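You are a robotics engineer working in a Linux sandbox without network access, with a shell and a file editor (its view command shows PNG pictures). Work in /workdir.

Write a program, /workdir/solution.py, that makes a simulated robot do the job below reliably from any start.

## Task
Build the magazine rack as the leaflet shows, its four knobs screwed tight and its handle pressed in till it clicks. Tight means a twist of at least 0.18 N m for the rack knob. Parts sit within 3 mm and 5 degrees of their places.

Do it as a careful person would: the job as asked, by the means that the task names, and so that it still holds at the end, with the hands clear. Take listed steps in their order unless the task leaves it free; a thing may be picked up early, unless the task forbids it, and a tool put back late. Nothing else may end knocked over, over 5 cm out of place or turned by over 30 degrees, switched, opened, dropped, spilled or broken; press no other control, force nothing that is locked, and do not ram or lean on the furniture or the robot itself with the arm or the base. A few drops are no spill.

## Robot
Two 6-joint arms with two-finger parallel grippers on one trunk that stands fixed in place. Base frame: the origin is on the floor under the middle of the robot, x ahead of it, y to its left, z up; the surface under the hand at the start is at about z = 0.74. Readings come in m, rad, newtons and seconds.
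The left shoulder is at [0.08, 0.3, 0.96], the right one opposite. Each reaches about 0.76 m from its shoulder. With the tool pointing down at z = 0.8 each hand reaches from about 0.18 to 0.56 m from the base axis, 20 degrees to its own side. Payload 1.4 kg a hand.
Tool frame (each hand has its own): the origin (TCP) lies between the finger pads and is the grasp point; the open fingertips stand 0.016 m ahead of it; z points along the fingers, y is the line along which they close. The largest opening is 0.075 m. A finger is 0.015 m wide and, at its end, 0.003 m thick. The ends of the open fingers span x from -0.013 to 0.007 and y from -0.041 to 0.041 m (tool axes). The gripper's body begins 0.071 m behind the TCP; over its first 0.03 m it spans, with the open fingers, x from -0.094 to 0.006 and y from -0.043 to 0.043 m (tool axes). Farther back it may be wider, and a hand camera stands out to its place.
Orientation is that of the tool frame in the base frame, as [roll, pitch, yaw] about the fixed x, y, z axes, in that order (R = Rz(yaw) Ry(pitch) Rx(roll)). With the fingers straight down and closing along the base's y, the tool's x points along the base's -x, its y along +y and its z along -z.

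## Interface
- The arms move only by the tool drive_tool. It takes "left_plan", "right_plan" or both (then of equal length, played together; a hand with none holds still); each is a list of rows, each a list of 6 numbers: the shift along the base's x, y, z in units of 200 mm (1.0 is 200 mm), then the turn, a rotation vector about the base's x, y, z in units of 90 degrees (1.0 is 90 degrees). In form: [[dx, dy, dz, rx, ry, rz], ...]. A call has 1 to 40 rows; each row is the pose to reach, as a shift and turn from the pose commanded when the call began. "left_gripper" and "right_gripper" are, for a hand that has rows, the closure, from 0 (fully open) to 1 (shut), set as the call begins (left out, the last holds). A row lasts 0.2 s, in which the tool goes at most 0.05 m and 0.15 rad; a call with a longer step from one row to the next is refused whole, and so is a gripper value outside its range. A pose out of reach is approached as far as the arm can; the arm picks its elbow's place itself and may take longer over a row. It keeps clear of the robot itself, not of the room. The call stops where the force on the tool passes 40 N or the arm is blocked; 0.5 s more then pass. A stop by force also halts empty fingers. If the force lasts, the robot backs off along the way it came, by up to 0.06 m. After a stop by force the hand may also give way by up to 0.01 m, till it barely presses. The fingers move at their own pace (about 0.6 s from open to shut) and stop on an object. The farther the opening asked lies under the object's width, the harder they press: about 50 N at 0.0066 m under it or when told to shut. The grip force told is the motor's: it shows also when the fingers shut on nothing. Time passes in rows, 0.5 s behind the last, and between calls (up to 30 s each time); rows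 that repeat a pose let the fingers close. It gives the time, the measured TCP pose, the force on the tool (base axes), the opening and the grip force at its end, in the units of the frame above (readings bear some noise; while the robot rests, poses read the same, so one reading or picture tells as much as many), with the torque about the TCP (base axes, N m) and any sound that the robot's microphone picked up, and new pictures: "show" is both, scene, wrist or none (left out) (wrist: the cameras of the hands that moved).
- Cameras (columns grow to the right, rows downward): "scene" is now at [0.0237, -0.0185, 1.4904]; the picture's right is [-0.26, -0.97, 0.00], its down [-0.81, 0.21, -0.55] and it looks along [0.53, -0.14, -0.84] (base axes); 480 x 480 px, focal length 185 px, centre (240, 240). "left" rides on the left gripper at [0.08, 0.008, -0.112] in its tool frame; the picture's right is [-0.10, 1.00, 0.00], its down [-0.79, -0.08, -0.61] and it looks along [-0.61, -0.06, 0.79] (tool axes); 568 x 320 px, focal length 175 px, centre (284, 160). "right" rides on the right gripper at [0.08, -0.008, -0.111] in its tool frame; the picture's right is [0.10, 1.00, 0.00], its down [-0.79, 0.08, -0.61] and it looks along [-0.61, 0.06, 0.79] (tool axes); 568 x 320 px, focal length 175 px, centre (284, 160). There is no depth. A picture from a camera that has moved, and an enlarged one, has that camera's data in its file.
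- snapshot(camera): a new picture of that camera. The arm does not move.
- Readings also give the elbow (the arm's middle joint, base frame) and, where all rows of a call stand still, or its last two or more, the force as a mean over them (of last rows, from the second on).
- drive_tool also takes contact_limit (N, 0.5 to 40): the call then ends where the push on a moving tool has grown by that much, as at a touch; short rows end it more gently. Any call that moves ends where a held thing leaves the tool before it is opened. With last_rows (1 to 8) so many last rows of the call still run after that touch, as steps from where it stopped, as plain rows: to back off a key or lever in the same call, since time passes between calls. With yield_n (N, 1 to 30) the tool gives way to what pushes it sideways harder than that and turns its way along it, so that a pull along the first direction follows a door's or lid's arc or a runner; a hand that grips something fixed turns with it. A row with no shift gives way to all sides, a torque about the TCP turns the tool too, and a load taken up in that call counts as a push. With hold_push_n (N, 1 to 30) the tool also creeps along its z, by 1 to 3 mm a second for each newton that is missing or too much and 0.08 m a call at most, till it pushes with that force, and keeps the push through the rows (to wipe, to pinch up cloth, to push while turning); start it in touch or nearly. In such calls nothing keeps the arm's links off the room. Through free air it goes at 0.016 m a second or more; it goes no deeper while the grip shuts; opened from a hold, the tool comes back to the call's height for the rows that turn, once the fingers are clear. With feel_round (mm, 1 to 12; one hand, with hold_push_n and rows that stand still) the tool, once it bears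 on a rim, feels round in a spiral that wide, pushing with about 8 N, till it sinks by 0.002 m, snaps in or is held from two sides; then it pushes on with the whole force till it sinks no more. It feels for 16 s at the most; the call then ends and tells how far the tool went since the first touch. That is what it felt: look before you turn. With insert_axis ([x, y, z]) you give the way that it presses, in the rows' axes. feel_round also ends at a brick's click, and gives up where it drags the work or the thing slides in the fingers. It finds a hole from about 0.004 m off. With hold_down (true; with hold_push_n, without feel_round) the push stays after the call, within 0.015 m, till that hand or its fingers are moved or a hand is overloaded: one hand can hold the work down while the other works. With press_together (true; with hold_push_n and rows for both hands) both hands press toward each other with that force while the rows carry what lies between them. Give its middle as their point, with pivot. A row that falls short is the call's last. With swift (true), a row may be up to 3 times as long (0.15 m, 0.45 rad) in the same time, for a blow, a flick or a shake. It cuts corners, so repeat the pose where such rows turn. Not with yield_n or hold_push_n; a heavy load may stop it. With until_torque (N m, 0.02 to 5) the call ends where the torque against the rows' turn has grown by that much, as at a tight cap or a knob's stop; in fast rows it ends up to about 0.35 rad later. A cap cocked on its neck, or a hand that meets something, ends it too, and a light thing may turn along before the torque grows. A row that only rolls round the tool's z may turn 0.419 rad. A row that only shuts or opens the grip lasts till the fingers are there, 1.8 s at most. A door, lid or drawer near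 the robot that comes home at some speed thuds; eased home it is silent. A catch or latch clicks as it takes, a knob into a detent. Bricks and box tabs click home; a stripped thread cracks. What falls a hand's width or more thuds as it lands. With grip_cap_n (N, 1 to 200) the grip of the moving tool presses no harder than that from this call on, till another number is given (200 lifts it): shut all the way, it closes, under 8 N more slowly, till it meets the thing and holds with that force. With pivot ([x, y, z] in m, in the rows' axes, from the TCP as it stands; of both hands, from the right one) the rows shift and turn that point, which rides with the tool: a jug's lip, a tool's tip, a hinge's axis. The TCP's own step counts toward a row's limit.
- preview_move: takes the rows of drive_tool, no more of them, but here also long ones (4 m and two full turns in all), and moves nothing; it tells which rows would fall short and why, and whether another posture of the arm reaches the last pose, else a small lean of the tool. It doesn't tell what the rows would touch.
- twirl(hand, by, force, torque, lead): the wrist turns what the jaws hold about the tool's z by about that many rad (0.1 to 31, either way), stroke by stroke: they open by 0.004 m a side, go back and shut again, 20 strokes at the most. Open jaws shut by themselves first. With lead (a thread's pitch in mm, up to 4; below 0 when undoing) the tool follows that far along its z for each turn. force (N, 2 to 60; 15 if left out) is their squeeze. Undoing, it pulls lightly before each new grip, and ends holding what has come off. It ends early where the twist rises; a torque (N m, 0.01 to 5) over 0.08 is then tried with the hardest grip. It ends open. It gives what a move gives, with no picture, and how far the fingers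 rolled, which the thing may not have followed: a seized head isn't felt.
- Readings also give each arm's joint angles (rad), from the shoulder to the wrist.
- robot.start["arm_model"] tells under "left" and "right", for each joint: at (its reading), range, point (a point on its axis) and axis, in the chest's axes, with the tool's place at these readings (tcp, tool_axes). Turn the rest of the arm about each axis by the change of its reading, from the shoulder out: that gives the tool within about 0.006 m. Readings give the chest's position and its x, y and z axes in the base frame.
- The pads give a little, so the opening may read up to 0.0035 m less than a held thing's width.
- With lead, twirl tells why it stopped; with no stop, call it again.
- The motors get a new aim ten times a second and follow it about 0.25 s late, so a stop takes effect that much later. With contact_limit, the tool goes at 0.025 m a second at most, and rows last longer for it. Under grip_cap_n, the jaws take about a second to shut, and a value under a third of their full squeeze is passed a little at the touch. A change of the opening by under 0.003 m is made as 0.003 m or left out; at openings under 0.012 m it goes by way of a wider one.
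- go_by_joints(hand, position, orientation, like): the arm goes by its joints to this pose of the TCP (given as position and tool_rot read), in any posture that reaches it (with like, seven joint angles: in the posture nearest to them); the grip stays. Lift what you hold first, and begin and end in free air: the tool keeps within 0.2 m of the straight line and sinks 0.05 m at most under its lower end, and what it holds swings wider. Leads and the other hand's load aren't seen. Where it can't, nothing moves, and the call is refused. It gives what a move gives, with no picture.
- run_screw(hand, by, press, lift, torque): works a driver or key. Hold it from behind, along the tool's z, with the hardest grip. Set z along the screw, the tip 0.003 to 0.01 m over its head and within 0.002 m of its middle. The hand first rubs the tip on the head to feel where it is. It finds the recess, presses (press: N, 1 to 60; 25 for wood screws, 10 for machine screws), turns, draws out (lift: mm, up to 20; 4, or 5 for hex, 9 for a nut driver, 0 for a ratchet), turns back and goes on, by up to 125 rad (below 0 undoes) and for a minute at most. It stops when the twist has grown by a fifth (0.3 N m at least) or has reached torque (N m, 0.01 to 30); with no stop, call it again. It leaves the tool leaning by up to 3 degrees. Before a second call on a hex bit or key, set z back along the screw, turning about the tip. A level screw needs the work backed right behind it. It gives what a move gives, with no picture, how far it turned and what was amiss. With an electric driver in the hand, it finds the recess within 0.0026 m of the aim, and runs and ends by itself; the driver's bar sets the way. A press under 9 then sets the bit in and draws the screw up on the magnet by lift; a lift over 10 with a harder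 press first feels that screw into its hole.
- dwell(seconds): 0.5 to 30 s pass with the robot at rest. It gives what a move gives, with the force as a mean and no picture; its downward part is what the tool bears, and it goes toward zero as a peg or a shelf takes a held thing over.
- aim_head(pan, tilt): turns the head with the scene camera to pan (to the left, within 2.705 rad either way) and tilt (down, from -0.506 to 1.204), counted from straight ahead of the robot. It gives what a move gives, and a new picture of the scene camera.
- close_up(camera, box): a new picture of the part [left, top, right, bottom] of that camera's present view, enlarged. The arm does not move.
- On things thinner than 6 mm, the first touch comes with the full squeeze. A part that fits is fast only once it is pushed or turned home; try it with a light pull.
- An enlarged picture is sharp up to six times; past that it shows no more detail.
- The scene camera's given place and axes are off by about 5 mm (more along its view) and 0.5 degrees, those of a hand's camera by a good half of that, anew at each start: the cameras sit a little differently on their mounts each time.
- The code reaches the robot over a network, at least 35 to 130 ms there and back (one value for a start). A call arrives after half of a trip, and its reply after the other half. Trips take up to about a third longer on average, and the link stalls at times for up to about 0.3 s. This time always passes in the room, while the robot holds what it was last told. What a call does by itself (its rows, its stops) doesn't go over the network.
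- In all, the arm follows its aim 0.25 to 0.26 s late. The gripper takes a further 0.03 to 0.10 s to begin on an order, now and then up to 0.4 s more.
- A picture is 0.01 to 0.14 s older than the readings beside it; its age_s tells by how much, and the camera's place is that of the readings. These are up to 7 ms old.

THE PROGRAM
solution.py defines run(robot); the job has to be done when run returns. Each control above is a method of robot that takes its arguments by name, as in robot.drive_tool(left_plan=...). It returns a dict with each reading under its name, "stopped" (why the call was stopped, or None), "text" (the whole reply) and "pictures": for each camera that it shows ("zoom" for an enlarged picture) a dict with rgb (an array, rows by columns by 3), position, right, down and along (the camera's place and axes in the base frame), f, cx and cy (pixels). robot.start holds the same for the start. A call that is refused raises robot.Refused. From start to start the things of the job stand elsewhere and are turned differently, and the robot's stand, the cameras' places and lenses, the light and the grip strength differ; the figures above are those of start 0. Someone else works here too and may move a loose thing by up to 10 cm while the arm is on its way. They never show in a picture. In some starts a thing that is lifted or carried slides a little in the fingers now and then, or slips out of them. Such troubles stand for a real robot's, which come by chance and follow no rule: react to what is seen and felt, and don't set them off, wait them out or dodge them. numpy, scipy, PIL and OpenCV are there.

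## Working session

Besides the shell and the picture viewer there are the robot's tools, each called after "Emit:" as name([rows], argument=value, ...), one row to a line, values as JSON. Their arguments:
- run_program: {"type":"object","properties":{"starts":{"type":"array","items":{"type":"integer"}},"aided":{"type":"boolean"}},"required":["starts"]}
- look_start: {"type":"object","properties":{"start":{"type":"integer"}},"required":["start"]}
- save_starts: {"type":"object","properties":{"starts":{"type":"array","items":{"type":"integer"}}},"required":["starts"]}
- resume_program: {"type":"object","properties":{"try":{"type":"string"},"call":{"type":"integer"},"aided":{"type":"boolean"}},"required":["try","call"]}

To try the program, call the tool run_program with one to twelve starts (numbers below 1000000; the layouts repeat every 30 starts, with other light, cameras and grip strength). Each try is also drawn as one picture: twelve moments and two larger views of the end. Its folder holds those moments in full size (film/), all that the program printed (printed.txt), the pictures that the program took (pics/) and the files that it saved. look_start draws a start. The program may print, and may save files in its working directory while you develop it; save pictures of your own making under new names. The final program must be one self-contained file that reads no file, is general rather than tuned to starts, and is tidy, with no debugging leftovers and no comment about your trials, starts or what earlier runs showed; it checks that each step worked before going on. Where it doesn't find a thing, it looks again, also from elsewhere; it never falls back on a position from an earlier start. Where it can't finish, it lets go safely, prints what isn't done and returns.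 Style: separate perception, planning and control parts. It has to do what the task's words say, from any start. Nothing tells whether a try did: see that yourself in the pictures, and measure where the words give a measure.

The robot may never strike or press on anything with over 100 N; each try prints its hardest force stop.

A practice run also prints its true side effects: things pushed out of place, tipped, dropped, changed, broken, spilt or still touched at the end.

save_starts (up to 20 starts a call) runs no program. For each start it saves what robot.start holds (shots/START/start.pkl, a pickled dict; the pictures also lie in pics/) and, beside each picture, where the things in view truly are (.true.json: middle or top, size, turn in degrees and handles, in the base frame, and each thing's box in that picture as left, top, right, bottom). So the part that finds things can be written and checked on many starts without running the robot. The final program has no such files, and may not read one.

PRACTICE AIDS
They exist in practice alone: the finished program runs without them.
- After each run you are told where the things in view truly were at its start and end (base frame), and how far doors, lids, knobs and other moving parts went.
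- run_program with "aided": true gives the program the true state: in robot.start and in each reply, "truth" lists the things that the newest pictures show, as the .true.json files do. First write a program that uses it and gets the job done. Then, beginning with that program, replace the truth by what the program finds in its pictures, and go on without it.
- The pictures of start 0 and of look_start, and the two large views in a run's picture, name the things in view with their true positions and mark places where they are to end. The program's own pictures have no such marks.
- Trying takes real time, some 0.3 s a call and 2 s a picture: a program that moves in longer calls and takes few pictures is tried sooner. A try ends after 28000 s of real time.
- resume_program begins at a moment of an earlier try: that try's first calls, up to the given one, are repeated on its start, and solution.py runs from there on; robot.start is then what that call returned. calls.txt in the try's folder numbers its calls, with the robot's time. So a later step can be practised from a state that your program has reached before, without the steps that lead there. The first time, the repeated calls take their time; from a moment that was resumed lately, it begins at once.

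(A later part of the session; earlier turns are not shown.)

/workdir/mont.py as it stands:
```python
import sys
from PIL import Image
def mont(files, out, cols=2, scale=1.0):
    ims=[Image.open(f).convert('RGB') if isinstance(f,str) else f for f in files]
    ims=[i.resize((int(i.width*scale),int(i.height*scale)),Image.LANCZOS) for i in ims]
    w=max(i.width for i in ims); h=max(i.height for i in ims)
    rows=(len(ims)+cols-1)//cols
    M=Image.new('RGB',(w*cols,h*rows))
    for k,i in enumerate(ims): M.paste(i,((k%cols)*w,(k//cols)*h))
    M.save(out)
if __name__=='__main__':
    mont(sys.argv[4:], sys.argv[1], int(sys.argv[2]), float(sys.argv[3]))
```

```bash
cd /workdir && cat src/p4_plan.py
```

```text
# =============================================================================
# PLANNING
# =============================================================================

JOINT_MARGIN = 0.09
FINGER_SOLIDS = finger_shape(1).solids
FINGER_CORNERS = np.vstack([solid.corners for solid in FINGER_SOLIDS])
HAND_CORNERS = np.array([corner for low, high in HAND_BLOCKS for corner in itertools.product(*zip(low, high))])


def box_distance(points, low, high):
    beyond = np.maximum(low - points, points - high)
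    return norm(np.maximum(beyond, 0)) + np.minimum(beyond.max(-1), 0)


def gap_between(beads, others):
    low, high = beads[:, :3].min(0), beads[:, :3].max(0)
    others = others[box_distance(others[:, :3], low, high) < 0.1]
    return (cdist(beads[:, :3], others[:, :3]) - beads[:, 3:] - others[:, 3]).min(initial=0.05)


def fingertip_level(pose, opening):
    finger = FINGER_CORNERS + (0, opening / 2, 0)
    return apply(pose, [finger, finger * (1, -1, 1)])[..., 2].min()


def hand_gap(pose, opening, beads):
    """The least distance from a hand to the beads, up to 0.05 m."""
    local = apply(inverse(pose), beads[:, :3])
    near = box_distance(local, np.array([-0.1, -0.065, -0.2]), np.array([0.11, 0.065, 0.02])) < 0.05 + beads[:, 3]
    local, radii = local[near], beads[near, 3]
    gaps = box_distance(local[:, None], HAND_BLOCKS[:, 0], HAND_BLOCKS[:, 1]).min(1)
    folded = np.c_[local[:, 0], abs(local[:, 1]) - opening / 2, local[:, 2], np.ones(len(local))]
    under = fingertip_level(pose, opening) - beads[near, 2]
    for solid in FINGER_SOLIDS:
        gaps = np.minimum(gaps, np.maximum((folded @ solid.planes.T).max(1), under))
    return (gaps - radii).min(initial=0.05)


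def arm_gap(hand, pose, opening, beads, load=None):
    """The least distance from an arm, its hand and its load (beads in the tool frame) to the beads."""
    _, fore, link, _ = hand.kinematics.links(hand.kinematics.joints(pose))
    limbs = np.vstack([apply(fore, np.outer(np.linspace(0, Kinematics.FORE, 9), UP)),
                       apply(link, [(x, 0, z) for x in (0, -0.05) for z in (0.035, Kinematics.LINK)])])
    gap = min(hand_gap(pose, opening, beads), gap_between(np.c_[limbs, np.full(len(limbs), 0.04)], beads),
              apply(pose, HAND_CORNERS)[:, 2].min() - TABLE_Z)
    if load is not None:
        gap = min(gap, gap_between(np.c_[apply(pose, load[:, :3]), load[:, 3]], beads))
    return gap


def line(start, end, pitch=0.015):
    """Poses along the straight way from one pose to another, without the first."""
    twist = difference(start, end)
    count = int(max(norm(twist[:3]), 0.2 * norm(twist[3:])) / pitch) + 1
    return [displaced(start, twist * (k + 1) / count) for k in range(count)]


def raised(pose, height):
    return shift(z=height) @ pose


def holding(hand, pose, height=0.0):
    """The tool pose that has a hand's load at some height over a pose."""
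    return raised(pose, height) @ inverse(hand.load.local)


def in_reach(hand, *poses):
    return all(hand.margin(pose) > JOINT_MARGIN for pose in poses)


def leaned_into_reach(hand, pose):
    """The pose, leaning away from the shoulder no more than is needed to reach it, or None."""
    heading = hand.kinematics.heading_to(pose[:3, 3])
    for lean in np.arange(0, 66, 5) * DEG:
        leaning = displaced(pose, np.r_[0, 0, 0, lean * np.sin(heading), -lean * np.cos(heading), 0])
        if in_reach(hand, leaning):
            return leaning
    return None


def above(hand, pose, height):
    """A pose to come down from, or to rise to."""
    over = leaned_into_reach(hand, raised(pose, height))
    return raised(pose, height) if over is None else over


def plan_route(hand, goal, beads, opening):
    """Poses that lead a hand and its load to the goal, round or over the beads."""
    kinematics, start = hand.kinematics, hand.tool.pose
    load = None if hand.load is None else hand.load.beads(hand.load.local)
    ends = np.array([kinematics.joints(start), kinematics.joints(goal)])
    lows = np.vstack([(0, 0, FINGERTIP)] + ([] if load is None else [load[:, :3]]))

    def gap(pose):
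        return min(arm_gap(hand, pose, opening, beads, load), apply(pose, lows)[:, 2].min() - TABLE_Z)

    stops = []
    for end in (start, goal):
        inward = unit((kinematics.foot - end[:3, 3]) * (1, 1, 0))
        stops += [shift(*(inward * back + UP * up)) @ end for back in (0, 0.06, 0.14)
                  for up in (0, 0.03, 0.07, 0.12, 0.17, 0.23, 0.3) if back + up > 0 and end[2, 3] + up < 1.22]
    stops = [leaned_into_reach(hand, stop) for stop in stops]
    nodes = np.vstack([ends] + [kinematics.joints(stop) for stop in stops if stop is not None and gap(stop) > 0])
    weights = np.array([0.45, 0.45, 0.35, 0.25, 0.2, 0.15])
    end_gaps, end_places = np.array([gap(start), gap(goal)]), np.array([start[:3, 3], goal[:3, 3]])

    def leg(a, b):
        count = int(norm((nodes[b] - nodes[a]) * weights) / 0.015) + 1
        return [kinematics.links(joints)[3] for joints in np.linspace(nodes[a], nodes[b], count + 1)[1:]]

    def toll(poses):
        """The price of passing close to things; near the ends the hand may be as close as it is there."""
        total = 0.0
        for pose in poses:
            away = norm((end_places - pose[:3, 3]) * (1, 1, 0.2))
            room = gap(pose)
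            if room < min(10 * MM, (end_gaps - 3 * MM + 0.1 * away).min()):
                return np.inf
            total += 2 * max(0.03 - room, 0)
        return total

    costs = cdist(nodes * weights, nodes * weights) + 0.02
    checked = np.zeros(costs.shape, bool)
    while True:
        distances, before = dijkstra(costs, indices=0, return_predecessors=True)
        if np.isinf(distances[1]):
            raise Trouble(f"the {hand.side} hand has no clear way")
        chain = [1]
        while chain[0] != 0:
            chain.insert(0, before[chain[0]])
        pairs = list(zip(chain, chain[1:]))
        if all(checked[pair] for pair in pairs):
            return [pose for pair in pairs for pose in leg(*pair)][:-1] + [goal]
        for a, b in pairs:
            if not checked[a, b]:
                costs[a, b] = costs[b, a] = costs[a, b] + toll(leg(a, b))
                checked[a, b] = checked[b, a] = True


def rest_pose(hand):
    """Drawn back and turned aside, out of the scene camera's view of the table."""
    heading = np.sign(hand.kinematics.foot[1]) * 55 * DEG
    return tool_pose(hand.kinematics.foot + (0.25 * np.cos(heading), 0.25 * np.sin(heading), 0.08), heading, 20 * DEG)


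def merit(hand, pose, opening, beads, rise, caution=1.0):
    """How good a pose is to come down to from some height: minus infinity if it is out of reach or blocked."""
    margin = min(hand.margin(pose), hand.margin(raised(pose, rise))) if pose[2, 2] < 0.2 else 0
    if margin < caution * JOINT_MARGIN:
        return -np.inf
    gap = min(arm_gap(hand, raised(pose, height), opening, beads) for height in (0, rise / 2, rise))
    if gap < caution * 3 * MM:
        return -np.inf
    joints = hand.kinematics.joints(pose)
    return min(gap, 18 * MM) / (6 * MM) + min(margin, 0.22) / 0.1 - 0.3 * abs(joints[5]) - 0.3 * abs(joints[4])


def best_of(options, complaint):
    """The rest of the option whose first item, its merit, is greatest."""
    options = [option for option in options if option[0] > -np.inf]
    if not options:
        raise NoPlan(complaint)
    return max(options, key=lambda option: option[0])[1:]


# ---- The base

def base_gap(world, pose, beads):
    """The room round the base at a pose, on the table and beside the beads."""
    half = np.array(BASE_SIZE[:2]) / 2
    beside = (box_distance(apply(inverse(pose), beads[:, :3])[:, :2], -half, half) - beads[:, 3]).min()
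    top = np.array(world.table.shape.size[:2]) / 2
    corners = apply(inverse(world.table.pose), footprint(pose, BASE_SIZE))[:, :2]
    return min(beside, 4 * (4 * MM - box_distance(corners, -top, top).max()))


def plan_base_way(world):
    """Poses that slide the base to where both hands can work over it from straight above."""
    beads = world.obstacles(but=world.things(world.base) + world.knobs)
    beads = beads[beads[:, 2] < TABLE_Z + 0.05]
    feet = [hand.kinematics.foot[:2] for hand in world.hands.values()]
    places = [(x, y, yaw * DEG) for x in np.arange(0.33, 0.5, 0.006) for y in np.arange(-0.12, 0.121, 0.008)
              for yaw in range(78, 103, 4)]

    def cost(x, y, yaw):
        pose = on_table(x, y, yaw)
        gap = base_gap(world, pose, beads)
        stretch = cdist(apply(pose, [(*post, 0) for post in POSTS])[:, :2], feet).min(1).max()
        flaws = ((x - 0.33) / 0.05, y / 0.05, (yaw - np.pi / 2) / (8 * DEG),
                 max(stretch - 0.43, 0) / 0.02, max(0.035 - gap, 0) / 0.012)
        return np.square(flaws).sum() + 1000 * max(0.01 - gap, 0)

    goal = np.array(min(places, key=lambda place: cost(*place)))
    start = np.r_[world.base.place[:2], yaw_of(world.base.pose)]
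    goal[2] = start[2] + wrap(goal[2] - start[2], np.pi)

    def way(via):
        stops = [on_table(*place) for place in (start, via, goal)]
        return line(stops[0], stops[1], 0.012) + line(stops[1], stops[2], 0.012)

    def way_cost(poses):
        return 0.1 * len(poses) + sum((max(0.02 - base_gap(world, pose, beads), 0) / 0.01) ** 2 for pose in poses)

    vias = [(x, (start[1] + goal[1]) / 2 + aside, yaw) for x in np.linspace(start[0], goal[0], 5)
            for aside in np.arange(-0.06, 0.061, 0.015) for yaw in np.linspace(start[2], goal[2], 5)]
    return min(map(way, vias), key=way_cost)


POST_GRIP_HEIGHT, POST_OPENING, POST_RISE = 0.118, 0.040, 0.07


def plan_drag(world, way):
    """A grip for each hand on a post, one at either end of the base, and how many poses of the way they can go."""
    base, ranges = world.base, {}
    beads = world.obstacles(but=world.things(base))
    for (side, hand), post in itertools.product(world.hands.items(), POSTS):
        place = apply(base.pose, (*post, POST_GRIP_HEIGHT))
        others = np.vstack([b.beads() for b in world.things(base)])
        others = np.vstack([beads, others[norm(others[:, :2] - place[:2]) > 0.012]])
        options = [(0, -np.inf, None)]
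        for tilt, span in itertools.product(range(15, 60, 10), range(-75, 76, 15)):
            pose = tool_pose(place, hand.kinematics.heading_to(place) + span * DEG, tilt * DEG)
            worth = merit(hand, pose, POST_OPENING, others, 0.02)
            if worth > -np.inf:
                grip = inverse(base.pose) @ pose
                poses = [step @ grip for step in way]
                count = len(list(itertools.takewhile(
                    lambda p: in_reach(hand, p) and hand_gap(p, POST_OPENING, beads) > 8 * MM, poses)))
                options.append((count, worth - tilt / 40, grip))
        ranges[side, post] = options
    plans = []
    for left, right in itertools.product(POSTS, POSTS):
        count = min(max(option[0] for option in ranges[key]) for key in (("left", left), ("right", right)))
        apart = apply(base.pose, (*left, 0)) - apply(base.pose, (*right, 0))
        ends_apart = apply(way[-1], (*left, 0)) - apply(way[-1], (*right, 0))
        if left[0] != right[0] and count and apart[1] > -0.03 and ends_apart[1] > 0:
            best = {side: max((o for o in ranges[side, post] if o[0] >= count), key=lambda o: o[1])
                    for side, post in (("left", left), ("right", right))}
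            plans.append((10 * count + sum(o[1] for o in best.values()), {world.hands[s]: o[2] for s, o in best.items()}, count))
    return best_of(plans, "the posts of the base are out of reach")


# ---- Taking and placing the parts

def spins(count):
    return [turn(z=2 * np.pi * k / count) for k in range(count)]


def knob_hold(tilt):
    """The fingers' lowest corner stays just over the knob's foot, and close to its axis."""
    return tool_pose((-0.009 * np.sin(tilt), 0, 4 * MM + FINGERTIP * np.cos(tilt) + FINGER_EDGE * np.sin(tilt)), 0, tilt)


@dataclass
class Handling:
    """How a kind of part is gripped and fitted."""

    width: float  # between the pads
    opening: float  # of the fingers as they come and go
    rise: float  # frees it from its holder or seat
    likes: list  # the motions that leave it the same
    holds: list  # tool poses in its frame, each after its cost
    pegs: list  # its points that have to meet their holes or studs
    depth: float  # how high over its seat they meet them
    play: float  # how far aside they may be and still go in
    pushes: tuple  # the heights over its seat that it is pushed toward, one after the other
    home: float  # under this height over its seat it has gone in


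TILTS = np.arange(0, 56, 5) * DEG
HANDLING = {
    SPINDLE: Handling(SPINDLE_WIDTH, 0.028, 0.05,
                      [end @ spin for end in (np.eye(4), shift(z=SPINDLE_LENGTH) @ turn(x=np.pi)) for spin in spins(24)],
                      [(4 * tilt, tool_pose(UP * 0.112, 0, tilt)) for tilt in TILTS[2:9]],
                      [(0, 0, 0)], BASE_SIZE[2] - HOLE_FLOOR, 2.2 * MM, (-3 * MM, -7 * MM), 3 * MM),
    RAIL: Handling(RAIL_SIZE[1], 0.04, 0.05, spins(2),
                   [(3 * tilt + 60 * abs(x), tool_pose((x, 0, 0.019), 0, tilt))
                    for tilt in TILTS for x in np.arange(-0.09, 0.1, 0.03)],
                   [(x, 0, 0) for x in (-POST_X, POST_X)], STUD_TOP - POST_TOP, 1.3 * MM,
                   (23.5 * MM, -4 * MM, -9 * MM), 2 * MM),
    KNOB: Handling(KNOB_SIZE[0] + MM, 0.042, 0.04, spins(24),
                   [(4 * tilt, knob_hold(tilt)) for tilt in TILTS],
                   [(0, 0, 0)], STUD_TOP - RAIL_TOP, 1.3 * MM, (1.5 * MM,), 7.3 * MM),
    HANDLE: Handling(GRIP_WIDTH, 0.045, 0.06, spins(2),
                     [(3 * tilt + 60 * abs(x), tool_pose((x, 0, GRIP_HEIGHT), 0, tilt))
                      for tilt in TILTS for x in (0, -0.035)],
                     [(x, 0, 0) for x in (-LEG_X, LEG_X)], BASE_SIZE[2] - HOLE_FLOOR, 2.2 * MM,
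                     (8 * MM, -3 * MM, -7 * MM), 4 * MM),
}
BEST_MERIT = 5.2
FIRST_STROKE = 8  # of a knob's like turns


def peg_offsets(part, pose):
    pegs = HANDLING[part.shape].pegs
    return apply(part.pose, pegs) - apply(pose, pegs)


def best_take(hand, shape, pose, hold, beads):
    """The merit and the tool pose to take a part with a hold, the fingertips staying over what it rests on."""
    handling = HANDLING[shape]
    floor = min(apply(pose, solid.corners)[:, 2].min() for solid in shape.solids)
    options = [(-np.inf, None)]
    for take in (pose @ like @ hold for like in handling.likes):
        if take[2, 2] < -0.4 and abs(take[2, 1]) < 0.2:
            take = raised(take, max(floor + 3.1 * MM - fingertip_level(take, handling.opening), 0))
            options.append((merit(hand, take, handling.opening, beads, handling.rise), take))
    return max(options, key=lambda option: option[0])


def best_leave(hand, shape, grip, seats, beads, stroke, caution=1.0):
    """The merit and the pose for a held part at one of the seats, the first ones by choice, with room for a stroke."""
    handling, options = HANDLING[shape], [(-np.inf, None)]
    rise = handling.depth + 0.015 if stroke else handling.rise
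    for rank, seat in enumerate(seats):
        poses = [seat @ like for like in handling.likes]
        merits = [merit(hand, pose @ grip, handling.opening, beads, rise, caution) for pose in poses]
        merits = np.min([np.roll(merits, k) for k in range(stroke + 1)], 0)
        options.append((merits.max() - 0.3 * rank, poses[merits.argmax()]))
    return max(options, key=lambda option: option[0])


def plan_fetch(world, parts, seats, stroke=0):
    """The hand, the part and the tool pose to take it with, such that it can go on to one of the seats."""
    options = [(-np.inf,)]
    for part, hand in itertools.product(parts if seats else [], world.hands.values()):
        beads = world.obstacles(but=[part])
        for cost, hold in sorted(HANDLING[part.shape].holds, key=lambda option: option[0]):
            cost += 8 * norm(part.place - seats[0][:3, 3])
            if 2 * BEST_MERIT - cost < max(option[0] for option in options):
                break
            worth, take = best_take(hand, part.shape, part.pose, hold, beads)
            if worth > -np.inf:
                worth += best_leave(hand, part.shape, inverse(part.pose) @ take, seats, beads, stroke)[0]
                options.append((worth - cost, hand, part, take))
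    return best_of(options, f"no {parts[0].name} can be brought to its place" if parts else "a part is missing")


def plan_leave(world, hand, seats, stroke=0):
    """The pose in which a hand can best put its load on one of the seats."""
    load = hand.load
    option = best_leave(hand, load.shape, inverse(load.local), seats, world.obstacles(but=[load]), stroke, 0.2)
    return best_of([option], f"the {load.name} cannot be brought to its place")[0]


# ---- The knobs

def finished_beads(world, pose, but=()):
    """The obstacles as they will be once the rack stands at a pose."""
    rack = [(BASE, np.eye(4))] + [(shape, seat) for shape in (RAIL, KNOB) for seat in SEATS[shape]]
    return np.vstack([world.obstacles(but=[world.base, *world.spindles, *world.rails, *but])]
                     + [Body("part", shape, pose @ seat).beads() for shape, seat in rack])


def handy(world, pose, beads):
    """Whether some hand could take a knob that stands at a pose from nearly straight above."""
    return any(best_take(hand, KNOB, pose, hold, beads)[0] > 2
               for hand in world.hands.values() for _, hold in HANDLING[KNOB].holds[:4:3])


def distance_from_way(places, way):
    half = np.array(BASE_SIZE[:2]) / 2
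    return np.min([box_distance(apply(inverse(pose), places)[..., :2], -half, half) for pose in way], 0)


def in_the_way(world, knob, way):
    now = distance_from_way(knob.place, [world.base.pose])
    return distance_from_way(knob.place, way) < min(0.026, now - MM)


def free_spots(world, knob, way):
    """Poses on the table, beside the base's way, where a knob can wait for its turn; the best first."""
    now, later = world.obstacles(but=[knob]), finished_beads(world, way[-1], [knob])
    spots = np.array([(x, y, TABLE_Z) for x in np.arange(0.25, 0.6, 0.015) for y in np.arange(-0.6, 0.6, 0.015)])
    top, low = np.array(world.table.shape.size[:2]) / 2, now[now[:, 2] < TABLE_Z + 0.05]
    room = np.min([(cdist(spots[:, :2], low[:, :2]) - low[:, 3]).min(1), distance_from_way(spots, way),
                   -box_distance(apply(inverse(world.table.pose), spots)[:, :2], -top, top)], 0)
    options = []
    for hand in world.hands.values():
        foot = hand.kinematics.foot
        crowd = sum(other.place[1] * foot[1] > 0 and not in_the_way(world, other, way)
                    for other in world.waiting(KNOB) if other is not knob)
        appeal = 60 * np.minimum(room, 0.055) - norm(spots - knob.place) - 3 * abs(norm((spots - foot)[:, :2]) - 0.33)
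        appeal[(room < 0.032) | (spots[:, 1] * foot[1] < 0)] = -np.inf
        for _ in range(6):
            k = appeal.argmax()
            if appeal[k] > -np.inf and handy(world, shift(*spots[k]), later):
                options.append((appeal[k] - 2 * (crowd >= 2), shift(*spots[k])))
            appeal[norm(spots - spots[k]) < 0.035] = -np.inf
    return [spot for _, spot in sorted(options, key=lambda option: -option[0])]


def plan_strokes(world, knob):
    """The hand to turn a knob on its stud, and its poses in the knob's frame along one clockwise stroke."""
    handling, options = HANDLING[KNOB], []
    beads = world.obstacles(but=[knob, world.base, *world.spindles, *world.rails])
    for hand, (cost, hold) in itertools.product(world.hands.values(), handling.holds[:8]):
        ahead = hand.kinematics.heading_to(knob.place) - yaw_of(knob.pose)
        grips = [shift(z=2 * MM) @ turn(z=ahead + angle) @ hold for angle in np.linspace(88, -88, 11) * DEG]
        merits = [merit(hand, knob.pose @ grip, handling.opening, beads, 0.01) for grip in grips]
        for free, stroke in itertools.groupby(zip(merits, grips), key=lambda option: option[0] > -np.inf):
            merits, stroke = zip(*stroke)
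            if free and len(stroke) > 3:
                options.append((len(stroke) + 0.5 * min(merits) - cost, hand, stroke))
    return best_of(options, "a knob cannot be turned")
```

```bash
cd /workdir && cat src/p5_control.py; cat devwrap.py; cat build.py; cat exp/all.py exp/rails.py; cat lg.sh sm.sh
```

```text
# =============================================================================
# CONTROL
# =============================================================================

FAST, SLOW, CREEP = 0.036, 0.012, 0.004  # metres a row


def span(twists):
    """The length of a move, a turn counting as the way of a point 0.28 m from its axis."""
    return np.maximum(norm(twists[..., :3]), 0.28 * norm(twists[..., 3:]))


class Arms:
    """Sends true tool poses to the motors and keeps the hands' models at their readings."""

    ROW_UNITS = np.r_[[0.2] * 3, [np.pi / 2] * 3]
    MAX_ROWS = 24
    LOST, DRIFT = 6.0, 0.3  # variances of an aim, in those of a reading

    def __init__(self, robot, world, calibrations):
        self.robot, self.world, self.calibrations = robot, world, calibrations
        self.reply = None
        self.sounds = []
        self.note(robot.start)
        self.aims = {hand: self.reading(hand) for hand in world.hands.values()}
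        self.doubts = dict.fromkeys(self.aims, self.LOST)

    def note(self, reply):
        """Takes over the readings of a reply."""
        self.reply = reply
        self.sounds += [row for row in reply["text"].splitlines() if row.startswith("heard")]
        for side, hand in self.world.hands.items():
            reading = self.reading(hand)
            hand.set(self.calibrations[side].true_pose(reading), reply[side + "_width"])
            hand.misreading = hand.kinematics.joints(reading) - hand.kinematics.joints(hand.tool.pose)

    def _follow_aim(self, hand, twist, pressing):
        """Keeps track of the pose that the motors aim at, which the rows count from and the readings scatter about."""
        aim = displaced(self.aims[hand], twist)
        error = difference(aim, self.reading(hand))
        if self.reply["stopped"] or span(error) > (0.025 if pressing else 6 * MM):
            gain, self.doubts[hand] = 1.0, self.LOST
        else:
            gain = 0.0 if pressing else self.doubts[hand] / (self.doubts[hand] + 1)
            self.doubts[hand] = (1 - gain) * self.doubts[hand] + self.DRIFT
        self.aims[hand] = displaced(aim, gain * error)

    def reading(self, hand):
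        pose = shift(*self.reply[hand.side + "_position"])
        pose[:3, :3] = Rotation.from_euler("xyz", self.reply[hand.side + "_tool_rot"]).as_matrix()
        return pose

    def twist_felt(self, hand):
        """The torque against a clockwise turn about the vertical."""
        return self.reply[hand.side + "_wrist_torque"][2]

    def play(self, twists, openings=None, pressing=False, **options):
        """One call of the motors, with a list of twists for each hand; tells why it stopped early, if it did."""
        for hand, rows in twists.items():
            options[hand.side + "_plan"] = (np.array(rows) / self.ROW_UNITS).tolist()
        for hand, opening in (openings or {}).items():
            options[hand.side + "_gripper"] = float(np.clip(1 - opening / MAX_OPENING, 0, 1))
        try:
            self.note(self.robot.drive_tool(**options))
        except self.robot.Refused as refusal:
            raise Trouble(f"a move was refused: {refusal}") from refusal
        for hand, rows in twists.items():
            self._follow_aim(hand, rows[-1], pressing)
        for hand in twists:
            self._check_load(hand)
        return self.reply["stopped"]

    def _check_load(self, hand):
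        load = hand.load
        if load is not None and hand.opening < HANDLING[load.shape].width / 2:
            hand.load = None
            self.world.lose(load)
            raise Trouble(f"the {load.name} slipped out of the fingers")

    def drive(self, paths, pace, rests=0, openings=None, **options):
        """Moves hands together through lists of poses of equal length; tells why it stopped early, if it did."""
        tracks = {hand: [self.aims[hand]] + [self.calibrations[hand.side].reading_for(pose) for pose in poses]
                  for hand, poses in paths.items()}
        legs = {hand: np.array([difference(a, b) for a, b in zip(track, track[1:])]) for hand, track in tracks.items()}
        lengths = np.max([span(leg) for leg in legs.values()], 0)
        marks = np.r_[0, np.cumsum(lengths + 1e-9)]
        ticks = np.interp(np.linspace(0, marks[-1], int(marks[-1] / pace) + 2), marks, np.arange(len(marks)))
        ticks = np.r_[ticks, [ticks[-1]] * rests] * (1 - 1e-9)
        rows = {hand: [displaced(tracks[hand][int(t)], legs[hand][int(t)] * (t % 1)) for t in ticks] for hand in paths}
        for first in range(0, len(ticks) - 1, self.MAX_ROWS):
            stopped = self.play({hand: [difference(poses[first], pose) for pose in poses[first + 1:][:self.MAX_ROWS]]
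                                 for hand, poses in rows.items()}, openings, **options)
            if stopped:
                return stopped
        return None

    def move(self, hand, *poses, pace=SLOW, rests=0, opening=None, **options):
        """A move that nothing should stop."""
        stopped = self.drive({hand: poses}, pace, rests, None if opening is None else {hand: opening}, **options)
        if stopped:
            raise Trouble(f"the {hand.side} hand was stopped: {stopped}")

    def travel(self, hand, goal, opening=None):
        """Goes to a pose by a way that is clear of all known things."""
        route = plan_route(hand, goal, self.world.obstacles(hand), hand.opening)
        self.move(hand, *route, pace=FAST, rests=2)
        if opening is not None:
            self.open(hand, opening)

    def settle(self, hand, goal, within=1 * MM, tries=2):
        """Repeats small moves till the tool is read to be at the goal."""
        for _ in range(tries):
            error = difference(hand.tool.pose, goal)
            if max(norm(error[:3]), 0.1 * norm(error[3:])) < within:
                break
            self.move(hand, goal, rests=1)

    def line_up(self, hand, pose, height):
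        """Holds a load over a pose, correcting till its pegs are read to be well within their play."""
        for _ in range(4):
            self.move(hand, holding(hand, pose, height), rests=1)
            if norm(peg_offsets(hand.load, pose)[:, :2]).max() < 0.65 * HANDLING[hand.load.shape].play:
                break

    def feel(self, hand, goal, push):
        """Creeps toward a pose; tells whether something was met on the way."""
        return self.drive({hand: [goal]}, CREEP, pressing=True, contact_limit=push) is not None

    def swing(self, hand, poses, opening, **options):
        """A quick stroke through the poses, one row each, while the fingers go to an opening."""
        rows = [difference(self.aims[hand], self.calibrations[hand.side].reading_for(pose)) for pose in poses]
        stopped = self.play({hand: rows[:1] + rows}, {hand: opening}, swift=True, **options)
        if stopped:
            raise Trouble(f"the {hand.side} hand was stopped: {stopped}")

    def open(self, hand, opening):
        if abs(hand.opening - opening) > 3 * MM:
            self.play({hand: np.zeros((1, 6))}, {hand: opening}, grip_cap_n=200)

    def shut(self, hand, force=200):
        self.play({hand: np.zeros((3, 6))}, {hand: 0.0}, grip_cap_n=force)




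# ---------------- development wrapper ----------------
import pickle as _pickle, time as _time, traceback as _tb, os as _os
np.set_printoptions(suppress=True, precision=1, linewidth=200)
_LOG = open('log.txt', 'w')
def LOG(*a): print(*a, file=_LOG, flush=True)
def TW(x): return np.r_[x[:3] * 1000, np.degrees(x[3:])].round(1)
_TIMES = {}
class _Proxy:
    def __init__(s, r, n=0): s.r, s.n, s.start, s.Refused, s.truth, s.clock = r, n, r.start, r.Refused, r.start.get('truth'), 0
    def __getattr__(s, name):
        def call(**k):
            s.n += 1; t0 = _time.time()
            try: rep = getattr(s.r, name)(**k)
            except s.Refused as e:
                LOG(f'#{s.n} {name} REFUSED {e}'); raise
            kind = name + str(k.get('camera', ''))[:5]; _TIMES.setdefault(kind, []).append(_time.time() - t0)
            if rep.get('truth'): s.truth = rep['truth']
            if 'left_position' in rep:
                s.clock = rep['clock']
                o = {a: (round(b, 2) if isinstance(b, float) else b) for a, b in k.items() if not a.endswith('_plan') and b != 200}
                t = f"#{s.n} {rep['clock']:.0f}s {name if name != 'drive_tool' else ''} {o if o else ''}"
                for h in ('left', 'right'):
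                    if h + '_plan' in k or k.get('hand') == h:
                        if h + '_plan' in k: t += f" {h[0].upper()} {len(k[h + '_plan'])}r {TW(np.array(k[h + '_plan'][-1]) * Arms.ROW_UNITS)}"
                        t += f" p{np.array(rep[h + '_position']) * 1000} F{np.array(rep[h + '_wrist_force'])} T{np.array(rep[h + '_wrist_torque']).tolist()} w{rep[h + '_width'] * 1000:.1f} g{rep[h + '_gripper_force']:.0f}"
                extra = [l for l in rep['text'].split('\n') if not l.startswith(('left_', 'right_', 'clock', 'chest', 'head pan', 'truth', 'stopped in row')) and 'joints allow' not in l]
                LOG(t, ('STOP ' + str(rep['stopped'])[11:(22 if 'as much as was asked' in rep['stopped'] else 300)]) if rep['stopped'] else '', '|'.join(extra)[:400])
            return rep
        return call
_Fit = Fit
_ROBOT = None
class Fit(_Fit):
    def __init__(s, *a, **k):
        t = _time.process_time(); super().__init__(*a, **k)
        ims = []
        for v in s.views:
            im = cv2.resize(v.rgb.clip(0, 255).astype(np.uint8), None, fx=1.5, fy=1.5, interpolation=cv2.INTER_CUBIC)
            for o in s.outlines:
                if o.view is v:
                    for p, m in zip(v.project(o.points())[0], o.matched):
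                        cv2.circle(im, tuple(int(x) for x in (((p + .5) * 1.5 - .5) * 16).round()), 14, (0, 255, 255) if m else (255, 0, 0), -1, cv2.LINE_AA, 4)
            ims.append(cv2.copyMakeBorder(im, 0, int(max(w.size[1] for w in s.views) * 1.5) - im.shape[0], 0, 0, cv2.BORDER_CONSTANT))
        _os.makedirs('fits', exist_ok=True); name = f'fits/{_ROBOT.n}'
        while _os.path.exists(name + '.jpg'): name += 'b'
        cv2.imwrite(name + '.jpg', np.hstack(ims)[..., ::-1])
        LOG(f'   {name} {_time.process_time() - t:.1f}s', [s.counts(None, v) for v in s.views],
            *[f'{f.name}{TW(s.result(f)[0])}{s.counts([b for b in s.bodies if b.rides_on(f)])}' for f in list(s.freedoms)[:4]])
def _names(): return {k: v for k, v in globals().items() if isinstance(v, (type, Shape)) and getattr(v, '__module__', __name__) == Shape.__module__}
def SAVE(b, tag):
    ids = {id(v): k for k, v in _names().items()}; ids[id(_ROBOT)] = '_ROBOT'
    class P(_pickle.Pickler):
        def persistent_id(s, o): return ids.get(id(o))
    with open(f'state_{_ROBOT.n}.pkl', 'wb') as f: P(f).dump(b)
    LOG(f'== checkpoint {tag} call {_ROBOT.n} t={_ROBOT.clock:.0f}')
def LOAD(path):
    class U(_pickle.Unpickler):
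        def persistent_load(s, k): return globals()[k]
    return U(open(path, 'rb')).load()
_TRUE = {'base': ('magazine rack base', .083), 'spindle': ('spindle', .07), 'rail': ('rack rail', .01), 'knob': ('rack knob', .011), 'handle': ('rack handle', .1155)}
def CHECK(b, bodies=None):
    for body in bodies or b.world.things():
        if body.name in _TRUE and _ROBOT.truth:
            n, z = _TRUE[body.name]; c = apply(body.pose, UP * z)
            T = [t for t in _ROBOT.truth if t['name'] == n]
            if T:
                t = min(T, key=lambda t: norm(c - t['centre']))
                LOG(f"   truth {body.name} at {np.array(t['centre']) * 1000} err {(c - t['centre']) * 1000} yaw {yaw_of(body.pose) / DEG:.1f}/{t['yaw']} tilt {lean_of(body.pose) / DEG:.1f}/{t.get('tilt')}")
_print = print
def print(*a, **k):
    if 'file' not in k: LOG('!!', *a); a = (f'#{_ROBOT.n}',) + a
    _print(*a, **k)
UNTIL = None
def finish_step(self):
    name = self.todo.pop(0)[0]; SAVE(self, name)
    if UNTIL and UNTIL(self, name): raise KeyboardInterrupt
Builder.finish_step = finish_step
_run = run
def run(robot):
    global _ROBOT
    _ROBOT = _Proxy(robot, int(RESUME.split('_')[-1][:-4]) if RESUME else 0)
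    try: main(LOAD(RESUME) if RESUME else Builder(_ROBOT))
    except KeyboardInterrupt: pass
    except Exception: LOG(_tb.format_exc()); print(_tb.format_exc()[-200:])
    LOG('real time', {k: (len(v), round(sum(v))) for k, v in _TIMES.items()}, 'cpu', round(_time.process_time()), 'sim', _ROBOT.clock)
"""build.py            -> final solution.py
   build.py exp/x.py [state.pkl] -> development build with main(builder) from exp/x.py"""
import glob, sys, os
s=''.join(open(f).read() for f in sorted(glob.glob('/workdir/src/p*.py')))
if len(sys.argv)>1:
    s+=open('/workdir/devwrap.py').read()+f"\nRESUME={os.path.abspath(sys.argv[2]) if len(sys.argv)>2 else None!r}\n"+open(sys.argv[1]).read()
compile(s,'solution.py','exec'); open('/workdir/solution.py','w').write(s)
def main(b):
    b.build(); b.eyes.view(b.eyes.scene); CHECK(b)
def UNTIL(b,name): return b.todo[0][0].startswith('screw')
def main(b):
    b.build()
#!/bin/bash
# lg.sh RUN from to [width]
awk -v a="#$2 " -v b="$3" 'BEGIN{a=substr(a,2)+0} /^#[0-9]+ /{n=substr($1,2)+0} /^ *fits\//{split($1,x,"/");n=x[2]+0} n>=a&&n<=b' /workdir/runs/$1/log.txt | sed 's/  */ /g; s/\[ /[/g; s/ \]/]/g; s/\.\([] ]\)/\1/g; s/-0\([] ]\)/0\1/g'"; s/'//g" | cut -c1-${4:-200}
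#!/bin/bash
# brief summary of runs
for r in "$@"; do echo "=== $r $(grep -E 'real time' /workdir/runs/$r/log.txt | sed -E 's/.*drive_tool.: (\([0-9, ]*\)).*cpu/\1 cpu/')"
grep -E "offsets|checkpoint|peak|heard|!!|REFUSED|out of reach|Error" /workdir/runs/$r/log.txt | sed -E 's/ *offsets.*/./; s/== checkpoint (\w+) (a |the |on a |in the )?(\w)\w* call ([0-9]+).*/\3\4/; s/^(#[0-9]+).*(heard[^|]*).*/<\1 \2>/; s/^(#[0-9]+).*out of reach.*/<\1 reach>/; s/ *peak /p/' | tr '\n' ' ' | sed 's/\. /./g'; echo; done
```

```bash
cd /workdir && ./sm.sh 017_start1 017_start2 017_start3 017_start5 017_start6 017_start7; ./lg.sh 017_start3 20 60 260
```

```text
=== 017_start1 (216, 574) cpu 115 sim 522.5
v4 p29 !! place the base: the knob is no longer where it was b149 ..s178 ..s207 ..s234 ..s260 ...s293 ...s326 ..s355 ..s382 ....r417 .....r457 
=== 017_start2 (251, 697) cpu 129 sim 576.6
v4 p29 b135 ..s163 ..s189 ..s214 ..s239 ..s266 ..s294 ..s321 ..s347 ...r381 ..........................!! set a rail: the rail does not go in ......r564 
=== 017_start3 (180, 487) cpu 98 sim 451.7
v4 p31 !! place the base: the right hand was stopped: stopped in row 24 (right hand): the arm was blocked; the commanded pose is now the measured one <#76 heard: thud> b87 ...s121 ..s148 ...s179 ..s205 ...s238 ...s271 .....s313 ..s340 ....r375 ....r413 
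=== 017_start5 (238, 585) cpu 125 sim 548.0
v4 p29 !! place the base: the knob is no longer where it was b144 ..s172 ...s206 ...s236 ..s262 ..s290 ..s317 ..s343 ..s369 ............<#444 reach> <#445 reach> <#446 reach> <#447 reach> <#448 reach> .<#452 reach> <#453 reach> <#454 reach> <#455 reach> .<#459 reach> <#460 reach> <#461 reach> <#462 reach> .<#466 reach> .<#471 reach> <#472 reach> <#473 reach> <#474 reach> .<#478 reach> <#479 reach> <#480 reach> <#481 reach> .<#485 reach> <#486 reach> <#487 reach> <#488 reach> .<#492 reach> .!! set a rail: the rail does not go in !! set a rail: the rail cannot be brought to its place !! set a rail: the rail cannot be brought to its place !! set a rail: the rail cannot be brought to its place !! set a rail: the rail cannot be brought to its place !! set a rail: the rail cannot be brought to its place 
=== 017_start6 (233, 573) cpu 121 sim 531.7
v4 p29 !! place the base: the knob slipped out of the fingers b122 ..s150 ..s176 ..s202 ....s236 ..s264 ..s293 ..s320 ...s351 .................r463 ...r495 
=== 017_start7 (199, 491) cpu 100 sim 482.9
v4 p29 b117 ..s147 ..s176 ..s202 ..s230 ..s258 ..s284 ..s311 ..s340 ...r373 .....r417 
 fits/22 0.7s [(519, 534), (269, 280), (351, 360), (374, 391)] scene[-7.8 1.4 -8.1 0.4 0.5 -0.3](0, 0) base[1.1 5.8 0 0 0 0](826, 842) spindle tray[-1.7 4 0 0 0 0.4](284, 293) rail[4.7 -3.3 0 0 0 -0.1](151, 157)
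#23 28s L 15r [96.5 -368.5 -29.9 -2.1 10.7 -88.9] p[300 137.7 1010.2] F[1.7 -1.2 0.2] T[-0.01, 0.02, -0.04] w74.9 g0 
 fits/24 0.1s [(85, 89)] left[-0.5 0.3 1.1 0.1 -0.1 0.1](0, 0)
 fits/25 0.2s [(337, 359)] left hand[5.5 8.5 -0.9 -1 1.5 0.6](0, 0)
#26 32s L 15r [-91.2 364.8 30.8 1 -12.6 89.5] p[205.5 501.4 1041.6] F[-1.3 -1.3 -1.4] T[0.0, 0.01, -0.02] w74.9 g0 
#27 36s R 15r [102.1 361 -30.2 2.2 10.7 87.6] p[305 -143 1008.7] F[-2 -0.4 -0.9] T[0.03, 0.02, 0.05] w30.0 g0 
#28 37s {right_gripper: 0.0} R 1r [0 0 0 0 0 0] p[305.2 -143.6 1007.8] F[-2.5 -0.9 -2] T[0.0, 0.04, 0.01] w74.9 g0 
 fits/29 0.1s [(89, 94)] right[1.4 -0.9 -5 -0.1 0.1 0](0, 0)
 fits/30 0.1s [(193, 240)] right hand[-4.4 8.6 0.3 1.2 -0.9 0.1](0, 0)
#31 42s R 15r [-102.9 -366.5 30.3 -1 -10.1 -87.2] p[203.6 -508.6 1039.6] F[1.1 -1.5 1.7] T[-0.02, 0.03, -0.04] w74.9 g0 
== checkpoint find the parts call 31 t=42
#32 47s {right_gripper: 0.44} R 1r [0 0 0 0 0 0] p[203.8 -508.9 1040] F[-0.2 1.4 -2] T[0.01, 0.01, -0.07] w41.8 g0 
#33 53s R 24r [147.2 531.7 -174.5 -10.8 25.2 158.3] p[347.6 19 867.6] F[-3.4 -3.3 0.2] T[0.02, 0.09, -0.06] w41.8 g0 
#34 54s R 4r [18 19.7 -65.5 0 0 0] p[365.2 39.8 800.7] F[-4.8 -5.4 1.5] T[-0.02, 0.02, -0.03] w41.8 g0 
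 fits/36 0.2s [(31, 37), (302, 348)] right hand[-0.2 -3.8 1.1 -0.3 1.1 0](0, 0) knob[0.4 0.4 0 0 0 0](30, 34)
#37 56s R 4r [-1.2 0.7 -34.8 0.9 -0.3 0.3] p[365 40.6 765.9] F[-2.3 -2.3 1.3] T[-0.04, -0.01, -0.03] w41.8 g0 
 fits/39 0.2s [(22, 29), (223, 266)] right hand[1.2 -0.8 0.7 0.1 0.1 0.2](0, 0) knob[0 0.5 0 0 0 0](21, 23)
#40 58s R 2r [-0.5 0.8 -4.6 0.1 0.2 0.2] p[365.5 42.2 761.5] F[1.5 2.6 1.2] T[-0.03, 0.0, -0.02] w41.8 g0 
#41 59s {right_gripper: 1.0} R 3r [0 0 0 0 0 0] p[365.6 42.3 761.3] F[-4.5 -5.7 0.7] T[0.02, -0.03, -0.02] w25.8 g60 
#42 61s R 4r [0.3 0.2 39.9 -0.1 0.1 0.1] p[366.6 42.1 797.8] F[3.7 4.8 -2.4] T[0.01, -0.07, -0.03] w25.8 g60 
#43 68s R 24r [6.5 -438.4 -18 -1 1 -120.2] p[379.1 -397.9 829.6] F[2.1 -1.2 -0.4] T[-0.03, -0.06, -0.02] w25.8 g60 STOP row 24 (right hand): the arm was blocked; the commanded pose is now the measured one the right forearm leant on something, up to 10 N|stops 
!! place the base: the right hand was stopped: stopped in row 24 (right hand): the arm was blocked; the commanded pose is now the measured one
#44 70s R 5r [0 0 59.9 0 0 0] p[375.5 -395.5 887.9] F[0.3 0.1 -6] T[0.02, 0.21, 0.07] w25.8 g60 stops so far: 1
 fits/46 0.3s [(291, 325), (218, 253)] base[0.1 -0.2 0 0 0 0](234, 254) spindle tray[0.6 -0.2 0 0 0 0.3](125, 150) rail[0.1 0 0 0 0 0](33, 42) rail[0 -0.2 0 0 0 0.1](44, 44)
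 fits/47 0.1s [(65, 261)] handle stand[3 -8.5 0 0 0 1](65, 261)
 fits/48 0.1s [(32, 197)] handle stand[-1.8 6 0 0 0 -3.3](32, 197)
 fits/49 0.1s [(25, 244)] handle stand[0 -6.1 0 0 0 1](25, 244)
#50 78s R 6r [-18 -45.4 -106.2 0.1 0.9 -15.8] p[364.8 -451.6 784.2] F[1.1 -3.1 3.3] T[0.05, 0.03, 0.02] w25.8 g60 the right forearm leant on something, up to 14 N|stops so far: 1
 fits/51 0.1s [(106, 139)] right hand[-2.7 0 -2 -0.5 -0.7 0.4](12, 21)
#52 81s {contact_limit: 15} R 9r [-10 10.8 -31.9 2.7 2.1 -0.5] p[352.1 -437.9 760.1] F[0.5 -1 2.8] T[0.17, -0.01, -0.04] w25.8 g60 STOP row 9 (righ stops so far: 1
 fits/53 0.1s [(94, 134)] right hand[0.6 1.3 -0.5 -0.3 0.2 0.1](14, 21)
 touch [-3.9 5 0.9 1.4 0.8 -0.1]
#54 82s {right_gripper: 0.44} R 1r [0 0 0 0 0 0] p[351.3 -438.3 760.1] F[0.1 -0.5 1.1] T[0.01, 0.02, 0.03] w41.8 g0 stops so far: 1
#55 83s R 4r [0.1 -0.1 39.9 0 0 0] p[350.9 -437.5 798.3] F[0.3 -1.1 -3.1] T[-0.02, -0.03, 0.05] w41.8 g0 stops so far: 1
 fits/57 0.2s [(74, 81), (109, 150)] right hand[-0.2 1 0.4 -0.1 -0.1 0](0, 0) knob[1.7 -0.1 0 0 0 0](38, 48)
#58 88s R 11r [-145.2 -73.7 239.3 -14.8 -15.8 -24.8] p[205.7 -512.9 1036.5] F[0.7 1.6 -3.2] T[-0.06, -0.01, -0.1] w41.8 g0 stops so far: 1
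#59 90s {left_gripper: 0.47} L 1r [0 0 0 0 0 0] p[205.3 501.8 1041.7] F[0.4 0 0.7] T[0.01, 0.02, 0.0] w39.9 g0 stops so far: 1
#60 94s L 18r [233.9 -393 -112.5 -1.5 5.1 -80.6] p[437.4 109.1 928.4] F[-1.2 -0.1 2.1] T[0.03, 0.03, 0.04] w39.9 g0 stops so far: 1
```

```bash
cd /workdir && ./lg.sh 017_start3 5 22 220; ls runs/017_start3 runs/017_start3/film; ./py mont.py pics/m.png 2 0.6 runs/017_start3/fits/22.jpg runs/017_start3/fits/46.jpg
```

```text
 fits/7 0.1s [(225, 439)] base[-3.1 -1.3 0 0 0 -0.6](225, 439)
 fits/8 0.1s [(132, 306)] handle stand[-0.1 -6.2 0 0 0 0.9](132, 306)
 fits/9 0.1s [(65, 297)] handle stand[-1.5 20.1 0 0 0 -6](65, 297)
 fits/10 0.1s [(23, 324)] handle stand[0 8.9 0 0 0 0.9](23, 324)
 fits/11 0.1s [(11, 285)] spindle tray[15.3 15.3 0 0 0 0.9](11, 285)
 fits/12 0.1s [(197, 255)] spindle tray[2.7 8.9 0 0 0 -1.1](197, 255)
 fits/13 0.1s [(89, 111)] rail[2.2 0.8 0 0 0 0](89, 111)
 fits/14 0.1s [(96, 117)] rail[2.9 0.3 0 0 0 0.4](96, 117)
 fits/15 0.0s [(16, 22)] knob[-0.6 1.1 0 0 0 -0.1](16, 22)
 fits/16 0.0s [(15, 23)] knob[-1 0.8 0 0 0 0](15, 23)
 fits/17 0.0s [(17, 23)] knob[-1.3 1 0 0 0 -0.1](17, 23)
 fits/18 0.0s [(15, 23)] knob[-4.1 2.1 0 0 0 0.1](15, 23)
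 fits/22 0.7s [(519, 534), (269, 280), (351, 360), (374, 391)] scene[-7.8 1.4 -8.1 0.4 0.5 -0.3](0, 0) base[1.1 5.8 0 0 0 0](826, 842) spindle tray[-1.7 4 0 0 0 0.4](284, 293) rail[4.7 -3.3 0 0 0 -0.1](151, 157)
runs/017_start3:
calls.txt
film
film.png
fits
log.txt
pics
printed.txt
solution.py
state_121.pkl
state_148.pkl
state_179.pkl
state_205.pkl
state_238.pkl
state_271.pkl
state_31.pkl
state_313.pkl
state_340.pkl
state_375.pkl
state_4.pkl
state_413.pkl
state_87.pkl

runs/017_start3/film:
00_0s.png
01_20s.png
02_47s.png
03_68s.png
04_94s.png
05_123s.png
06_159s.png
07_208s.png
08_259s.png
09_305s.png
10_380s.png
11_452s.png
```

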